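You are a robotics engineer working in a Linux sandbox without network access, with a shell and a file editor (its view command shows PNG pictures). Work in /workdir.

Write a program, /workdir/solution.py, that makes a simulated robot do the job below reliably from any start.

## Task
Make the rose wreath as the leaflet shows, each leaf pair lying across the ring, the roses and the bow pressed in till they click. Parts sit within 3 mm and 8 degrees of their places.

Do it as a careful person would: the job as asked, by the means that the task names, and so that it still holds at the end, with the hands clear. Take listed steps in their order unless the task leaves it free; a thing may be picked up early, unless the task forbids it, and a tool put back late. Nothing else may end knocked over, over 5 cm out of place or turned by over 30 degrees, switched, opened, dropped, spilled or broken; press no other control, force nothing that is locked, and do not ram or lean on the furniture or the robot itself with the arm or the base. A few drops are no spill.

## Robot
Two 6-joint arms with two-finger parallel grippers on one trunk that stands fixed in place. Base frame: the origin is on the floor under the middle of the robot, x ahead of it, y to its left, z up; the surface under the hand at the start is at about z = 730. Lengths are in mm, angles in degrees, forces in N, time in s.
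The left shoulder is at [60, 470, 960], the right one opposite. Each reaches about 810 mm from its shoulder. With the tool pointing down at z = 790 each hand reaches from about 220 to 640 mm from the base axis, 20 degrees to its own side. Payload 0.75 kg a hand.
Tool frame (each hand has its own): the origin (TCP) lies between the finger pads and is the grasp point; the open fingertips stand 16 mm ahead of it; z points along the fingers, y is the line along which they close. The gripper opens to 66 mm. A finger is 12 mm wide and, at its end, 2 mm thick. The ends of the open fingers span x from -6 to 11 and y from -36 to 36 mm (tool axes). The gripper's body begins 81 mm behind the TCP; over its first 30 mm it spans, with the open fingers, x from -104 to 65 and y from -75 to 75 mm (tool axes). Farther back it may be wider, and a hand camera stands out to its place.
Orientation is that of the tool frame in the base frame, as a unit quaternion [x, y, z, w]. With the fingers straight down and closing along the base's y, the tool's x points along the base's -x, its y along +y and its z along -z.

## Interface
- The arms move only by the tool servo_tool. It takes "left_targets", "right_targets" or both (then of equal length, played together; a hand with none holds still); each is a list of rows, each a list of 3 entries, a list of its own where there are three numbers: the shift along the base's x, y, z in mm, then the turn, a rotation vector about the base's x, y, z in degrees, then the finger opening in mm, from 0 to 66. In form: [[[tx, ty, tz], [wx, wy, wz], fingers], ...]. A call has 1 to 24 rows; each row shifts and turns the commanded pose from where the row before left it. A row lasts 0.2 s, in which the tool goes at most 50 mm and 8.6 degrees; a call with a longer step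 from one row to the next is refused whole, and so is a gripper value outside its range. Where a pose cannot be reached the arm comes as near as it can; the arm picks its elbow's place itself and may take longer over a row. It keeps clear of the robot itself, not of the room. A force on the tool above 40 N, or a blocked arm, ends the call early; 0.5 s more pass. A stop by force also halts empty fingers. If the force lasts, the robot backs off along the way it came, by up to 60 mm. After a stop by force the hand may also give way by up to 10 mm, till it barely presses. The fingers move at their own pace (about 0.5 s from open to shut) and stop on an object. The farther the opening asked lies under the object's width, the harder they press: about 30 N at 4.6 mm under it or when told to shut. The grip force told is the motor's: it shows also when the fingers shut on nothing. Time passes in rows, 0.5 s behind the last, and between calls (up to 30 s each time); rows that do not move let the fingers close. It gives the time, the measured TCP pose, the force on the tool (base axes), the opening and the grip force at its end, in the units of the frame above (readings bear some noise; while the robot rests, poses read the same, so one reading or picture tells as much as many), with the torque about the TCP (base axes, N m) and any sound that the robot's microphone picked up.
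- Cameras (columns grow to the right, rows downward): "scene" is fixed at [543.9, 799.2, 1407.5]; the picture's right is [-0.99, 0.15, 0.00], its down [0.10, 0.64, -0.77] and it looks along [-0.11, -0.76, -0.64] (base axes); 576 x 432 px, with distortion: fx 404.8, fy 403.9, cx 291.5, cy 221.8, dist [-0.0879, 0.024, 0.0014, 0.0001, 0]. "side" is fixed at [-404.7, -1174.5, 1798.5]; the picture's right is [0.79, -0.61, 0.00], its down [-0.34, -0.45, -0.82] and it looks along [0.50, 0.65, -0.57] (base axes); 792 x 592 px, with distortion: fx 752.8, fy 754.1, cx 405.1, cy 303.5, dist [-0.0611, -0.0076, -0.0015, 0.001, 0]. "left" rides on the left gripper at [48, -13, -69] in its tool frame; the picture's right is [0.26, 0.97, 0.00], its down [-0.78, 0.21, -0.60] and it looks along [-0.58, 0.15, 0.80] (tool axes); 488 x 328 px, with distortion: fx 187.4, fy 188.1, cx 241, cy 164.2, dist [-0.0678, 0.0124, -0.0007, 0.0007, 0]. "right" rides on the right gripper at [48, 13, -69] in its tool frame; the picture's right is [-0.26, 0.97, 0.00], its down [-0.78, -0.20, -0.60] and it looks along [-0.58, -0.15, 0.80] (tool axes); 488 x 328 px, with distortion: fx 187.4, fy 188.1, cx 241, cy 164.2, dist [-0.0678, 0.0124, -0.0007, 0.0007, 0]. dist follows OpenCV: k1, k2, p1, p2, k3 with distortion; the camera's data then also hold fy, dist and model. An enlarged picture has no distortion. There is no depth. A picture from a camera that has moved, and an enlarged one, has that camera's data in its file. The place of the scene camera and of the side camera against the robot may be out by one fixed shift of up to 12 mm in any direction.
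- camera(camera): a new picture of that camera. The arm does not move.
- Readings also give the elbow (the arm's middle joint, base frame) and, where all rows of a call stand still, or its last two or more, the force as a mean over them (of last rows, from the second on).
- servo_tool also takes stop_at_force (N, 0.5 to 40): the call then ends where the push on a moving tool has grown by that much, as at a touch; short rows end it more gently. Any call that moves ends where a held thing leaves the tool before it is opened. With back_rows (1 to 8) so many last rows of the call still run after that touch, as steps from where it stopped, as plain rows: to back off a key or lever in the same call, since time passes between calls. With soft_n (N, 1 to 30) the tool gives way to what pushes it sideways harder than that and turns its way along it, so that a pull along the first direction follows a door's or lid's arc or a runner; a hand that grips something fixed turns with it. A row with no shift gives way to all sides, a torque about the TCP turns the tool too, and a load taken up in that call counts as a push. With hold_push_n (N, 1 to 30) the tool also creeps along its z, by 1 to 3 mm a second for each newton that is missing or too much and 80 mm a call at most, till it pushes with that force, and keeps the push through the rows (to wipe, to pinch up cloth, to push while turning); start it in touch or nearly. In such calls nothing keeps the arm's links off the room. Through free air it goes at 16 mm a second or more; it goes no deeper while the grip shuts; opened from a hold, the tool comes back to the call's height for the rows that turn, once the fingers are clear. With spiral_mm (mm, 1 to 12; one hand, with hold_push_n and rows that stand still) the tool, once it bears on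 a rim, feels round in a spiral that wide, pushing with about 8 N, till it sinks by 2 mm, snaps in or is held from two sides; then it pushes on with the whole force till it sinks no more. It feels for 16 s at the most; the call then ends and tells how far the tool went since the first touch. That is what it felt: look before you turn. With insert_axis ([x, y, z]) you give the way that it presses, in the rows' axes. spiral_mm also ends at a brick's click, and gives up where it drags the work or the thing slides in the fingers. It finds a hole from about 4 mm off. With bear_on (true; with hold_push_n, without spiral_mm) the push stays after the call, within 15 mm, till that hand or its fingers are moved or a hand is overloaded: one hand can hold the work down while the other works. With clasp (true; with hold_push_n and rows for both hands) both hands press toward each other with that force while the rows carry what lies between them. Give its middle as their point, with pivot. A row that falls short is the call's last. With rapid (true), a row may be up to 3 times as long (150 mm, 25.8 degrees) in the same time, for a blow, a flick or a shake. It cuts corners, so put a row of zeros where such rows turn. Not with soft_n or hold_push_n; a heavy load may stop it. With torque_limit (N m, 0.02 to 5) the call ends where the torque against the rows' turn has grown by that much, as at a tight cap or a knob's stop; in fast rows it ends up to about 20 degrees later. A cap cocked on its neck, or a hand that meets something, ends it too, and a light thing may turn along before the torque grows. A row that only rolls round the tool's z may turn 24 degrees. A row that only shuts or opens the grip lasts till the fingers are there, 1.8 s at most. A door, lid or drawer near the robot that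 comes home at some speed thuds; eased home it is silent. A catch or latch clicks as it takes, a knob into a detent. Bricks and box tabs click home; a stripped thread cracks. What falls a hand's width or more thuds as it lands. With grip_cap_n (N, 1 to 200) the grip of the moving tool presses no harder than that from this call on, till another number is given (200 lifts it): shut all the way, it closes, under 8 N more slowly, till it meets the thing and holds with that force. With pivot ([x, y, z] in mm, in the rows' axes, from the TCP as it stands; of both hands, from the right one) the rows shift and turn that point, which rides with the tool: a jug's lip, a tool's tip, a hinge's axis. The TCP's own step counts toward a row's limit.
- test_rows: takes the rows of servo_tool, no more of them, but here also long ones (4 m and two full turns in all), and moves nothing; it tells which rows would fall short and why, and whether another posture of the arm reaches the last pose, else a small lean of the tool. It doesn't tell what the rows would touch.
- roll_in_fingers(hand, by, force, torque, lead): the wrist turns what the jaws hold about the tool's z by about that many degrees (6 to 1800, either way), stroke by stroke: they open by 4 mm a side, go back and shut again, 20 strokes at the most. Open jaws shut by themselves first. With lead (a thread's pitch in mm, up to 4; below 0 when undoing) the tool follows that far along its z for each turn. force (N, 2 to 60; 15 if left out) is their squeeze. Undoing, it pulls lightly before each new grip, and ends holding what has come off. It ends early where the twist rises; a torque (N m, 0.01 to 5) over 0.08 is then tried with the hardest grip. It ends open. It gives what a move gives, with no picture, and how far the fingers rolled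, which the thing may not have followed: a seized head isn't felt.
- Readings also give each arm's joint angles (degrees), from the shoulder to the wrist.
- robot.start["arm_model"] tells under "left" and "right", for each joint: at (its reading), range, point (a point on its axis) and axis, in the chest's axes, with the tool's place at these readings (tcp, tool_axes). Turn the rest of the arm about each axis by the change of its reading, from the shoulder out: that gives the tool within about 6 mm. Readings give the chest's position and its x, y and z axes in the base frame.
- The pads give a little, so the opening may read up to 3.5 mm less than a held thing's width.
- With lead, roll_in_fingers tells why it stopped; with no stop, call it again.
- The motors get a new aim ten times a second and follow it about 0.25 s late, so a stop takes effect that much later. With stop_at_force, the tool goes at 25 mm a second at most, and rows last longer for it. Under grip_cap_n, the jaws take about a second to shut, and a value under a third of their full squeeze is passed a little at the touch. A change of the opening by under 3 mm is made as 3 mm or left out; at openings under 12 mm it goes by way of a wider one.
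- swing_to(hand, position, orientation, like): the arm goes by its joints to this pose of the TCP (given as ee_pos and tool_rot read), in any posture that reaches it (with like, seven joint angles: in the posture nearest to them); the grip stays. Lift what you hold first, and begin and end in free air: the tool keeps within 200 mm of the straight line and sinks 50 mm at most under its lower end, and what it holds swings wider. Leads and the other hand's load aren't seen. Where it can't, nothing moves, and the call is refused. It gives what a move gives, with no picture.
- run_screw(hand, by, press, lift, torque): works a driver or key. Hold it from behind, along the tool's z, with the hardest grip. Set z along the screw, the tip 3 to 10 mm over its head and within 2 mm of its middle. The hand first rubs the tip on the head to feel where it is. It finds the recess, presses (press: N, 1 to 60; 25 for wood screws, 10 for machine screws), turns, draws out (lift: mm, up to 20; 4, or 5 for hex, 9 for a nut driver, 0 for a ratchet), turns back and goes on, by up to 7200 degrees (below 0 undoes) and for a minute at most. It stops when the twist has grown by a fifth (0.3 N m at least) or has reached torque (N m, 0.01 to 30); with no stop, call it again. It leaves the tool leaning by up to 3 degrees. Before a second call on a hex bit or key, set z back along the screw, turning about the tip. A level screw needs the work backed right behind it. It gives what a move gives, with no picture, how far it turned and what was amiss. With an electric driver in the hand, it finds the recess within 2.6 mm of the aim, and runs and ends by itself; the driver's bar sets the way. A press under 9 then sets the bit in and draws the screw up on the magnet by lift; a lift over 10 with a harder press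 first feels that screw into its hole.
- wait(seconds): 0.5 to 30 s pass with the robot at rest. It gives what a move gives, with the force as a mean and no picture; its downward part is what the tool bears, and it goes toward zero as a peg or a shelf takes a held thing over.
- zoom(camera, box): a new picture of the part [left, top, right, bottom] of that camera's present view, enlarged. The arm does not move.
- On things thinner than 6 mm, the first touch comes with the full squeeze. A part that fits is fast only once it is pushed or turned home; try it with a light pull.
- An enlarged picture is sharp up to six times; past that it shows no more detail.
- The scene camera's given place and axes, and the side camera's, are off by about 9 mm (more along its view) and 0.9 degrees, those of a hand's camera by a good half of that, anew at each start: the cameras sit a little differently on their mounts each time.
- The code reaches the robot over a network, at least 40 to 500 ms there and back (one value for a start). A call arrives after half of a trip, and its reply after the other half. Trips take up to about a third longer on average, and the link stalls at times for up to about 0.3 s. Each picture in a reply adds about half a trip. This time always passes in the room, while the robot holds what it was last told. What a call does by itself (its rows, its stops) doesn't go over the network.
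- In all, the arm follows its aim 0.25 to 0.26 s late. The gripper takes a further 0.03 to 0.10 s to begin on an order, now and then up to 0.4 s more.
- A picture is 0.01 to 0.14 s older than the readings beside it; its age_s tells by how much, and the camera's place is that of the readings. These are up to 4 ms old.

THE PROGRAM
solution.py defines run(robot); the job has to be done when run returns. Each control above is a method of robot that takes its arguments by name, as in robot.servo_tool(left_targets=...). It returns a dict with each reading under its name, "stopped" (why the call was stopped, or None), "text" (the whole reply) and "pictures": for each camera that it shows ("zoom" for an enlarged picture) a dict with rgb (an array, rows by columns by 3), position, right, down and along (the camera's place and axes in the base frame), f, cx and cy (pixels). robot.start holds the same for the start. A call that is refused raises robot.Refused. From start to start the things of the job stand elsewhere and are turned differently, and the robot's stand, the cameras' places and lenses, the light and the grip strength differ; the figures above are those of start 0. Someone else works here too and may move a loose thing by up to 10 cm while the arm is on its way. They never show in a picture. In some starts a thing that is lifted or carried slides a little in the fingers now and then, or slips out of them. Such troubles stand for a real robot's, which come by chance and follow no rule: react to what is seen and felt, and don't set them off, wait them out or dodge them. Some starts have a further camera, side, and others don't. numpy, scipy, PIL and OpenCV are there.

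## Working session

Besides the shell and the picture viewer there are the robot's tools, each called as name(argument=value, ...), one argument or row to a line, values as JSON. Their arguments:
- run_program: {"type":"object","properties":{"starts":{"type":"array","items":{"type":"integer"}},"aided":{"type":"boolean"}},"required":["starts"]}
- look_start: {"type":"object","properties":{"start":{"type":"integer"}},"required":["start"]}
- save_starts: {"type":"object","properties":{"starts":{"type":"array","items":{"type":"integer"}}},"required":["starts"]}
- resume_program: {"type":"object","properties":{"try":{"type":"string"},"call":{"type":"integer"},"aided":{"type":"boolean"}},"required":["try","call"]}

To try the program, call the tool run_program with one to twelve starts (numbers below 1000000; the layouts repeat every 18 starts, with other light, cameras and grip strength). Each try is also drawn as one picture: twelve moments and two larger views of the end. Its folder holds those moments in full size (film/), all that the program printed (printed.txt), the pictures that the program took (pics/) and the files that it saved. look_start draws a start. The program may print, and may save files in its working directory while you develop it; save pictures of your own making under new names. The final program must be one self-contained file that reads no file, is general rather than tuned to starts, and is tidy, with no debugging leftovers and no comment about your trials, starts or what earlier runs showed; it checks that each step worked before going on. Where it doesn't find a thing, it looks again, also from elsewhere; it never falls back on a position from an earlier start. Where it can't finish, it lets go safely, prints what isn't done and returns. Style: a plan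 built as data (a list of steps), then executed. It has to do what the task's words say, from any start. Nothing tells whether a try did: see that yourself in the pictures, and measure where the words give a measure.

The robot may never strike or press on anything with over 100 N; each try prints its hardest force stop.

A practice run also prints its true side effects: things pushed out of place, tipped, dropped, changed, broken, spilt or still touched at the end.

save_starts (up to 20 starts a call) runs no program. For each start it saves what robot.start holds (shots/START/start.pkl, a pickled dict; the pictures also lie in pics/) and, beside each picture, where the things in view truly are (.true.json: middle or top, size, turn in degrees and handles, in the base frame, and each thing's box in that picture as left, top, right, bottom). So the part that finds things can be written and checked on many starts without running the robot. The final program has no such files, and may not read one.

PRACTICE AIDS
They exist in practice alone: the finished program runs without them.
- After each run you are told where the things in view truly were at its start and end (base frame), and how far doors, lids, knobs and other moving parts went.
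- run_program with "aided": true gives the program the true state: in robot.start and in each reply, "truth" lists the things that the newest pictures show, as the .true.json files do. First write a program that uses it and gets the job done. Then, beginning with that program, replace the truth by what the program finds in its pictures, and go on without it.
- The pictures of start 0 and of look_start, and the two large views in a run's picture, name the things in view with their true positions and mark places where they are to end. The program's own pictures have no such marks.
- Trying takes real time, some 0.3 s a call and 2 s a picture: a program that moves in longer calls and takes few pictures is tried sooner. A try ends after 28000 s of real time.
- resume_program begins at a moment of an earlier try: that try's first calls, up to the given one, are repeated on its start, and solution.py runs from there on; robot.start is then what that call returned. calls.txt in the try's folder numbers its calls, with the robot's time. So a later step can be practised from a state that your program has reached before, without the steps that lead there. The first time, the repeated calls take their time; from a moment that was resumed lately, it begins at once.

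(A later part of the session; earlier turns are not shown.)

View /workdir/runs/053_start2014/film.png

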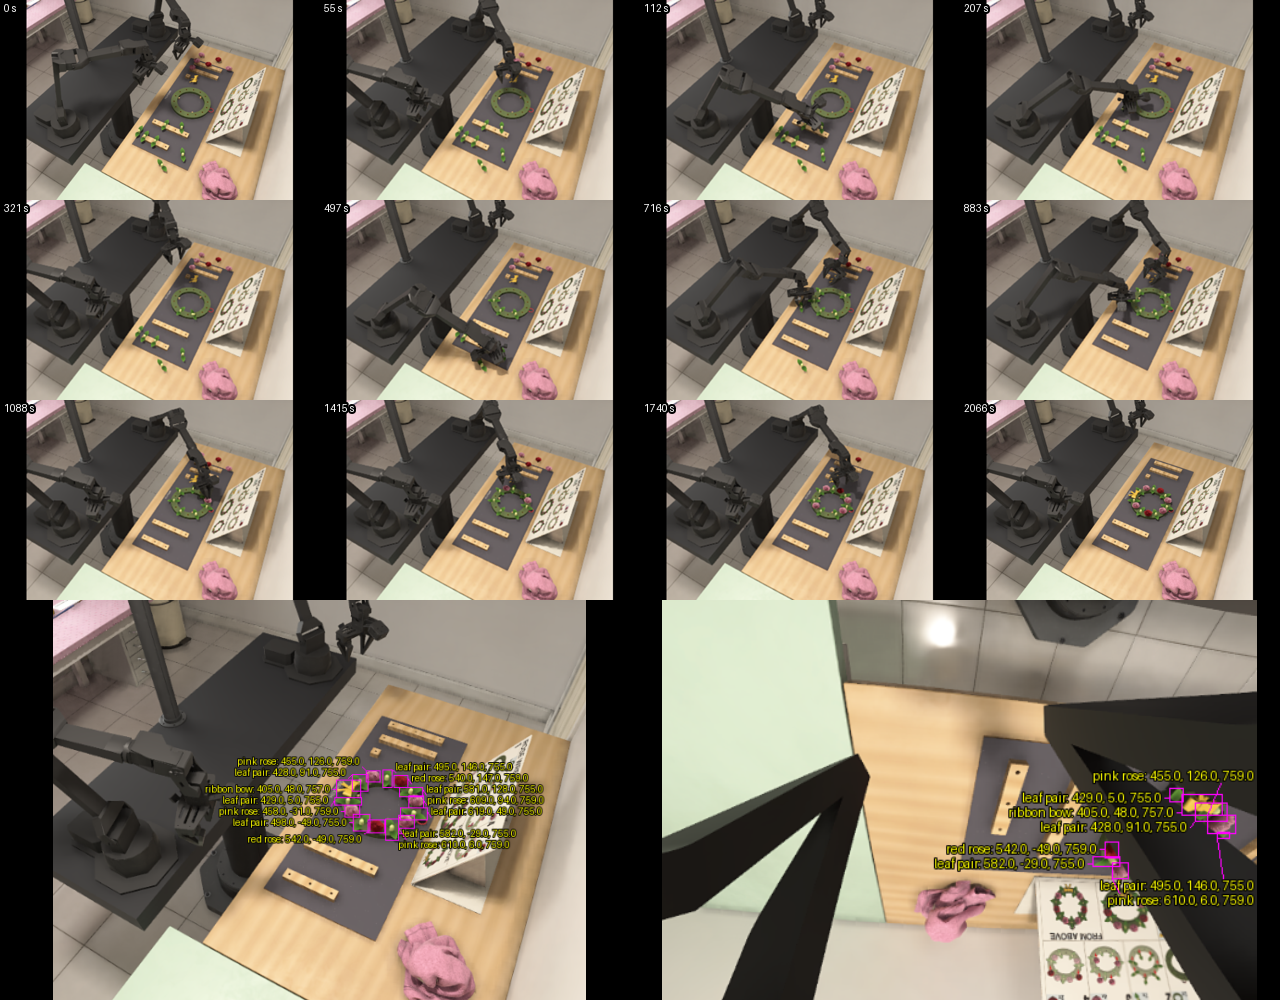

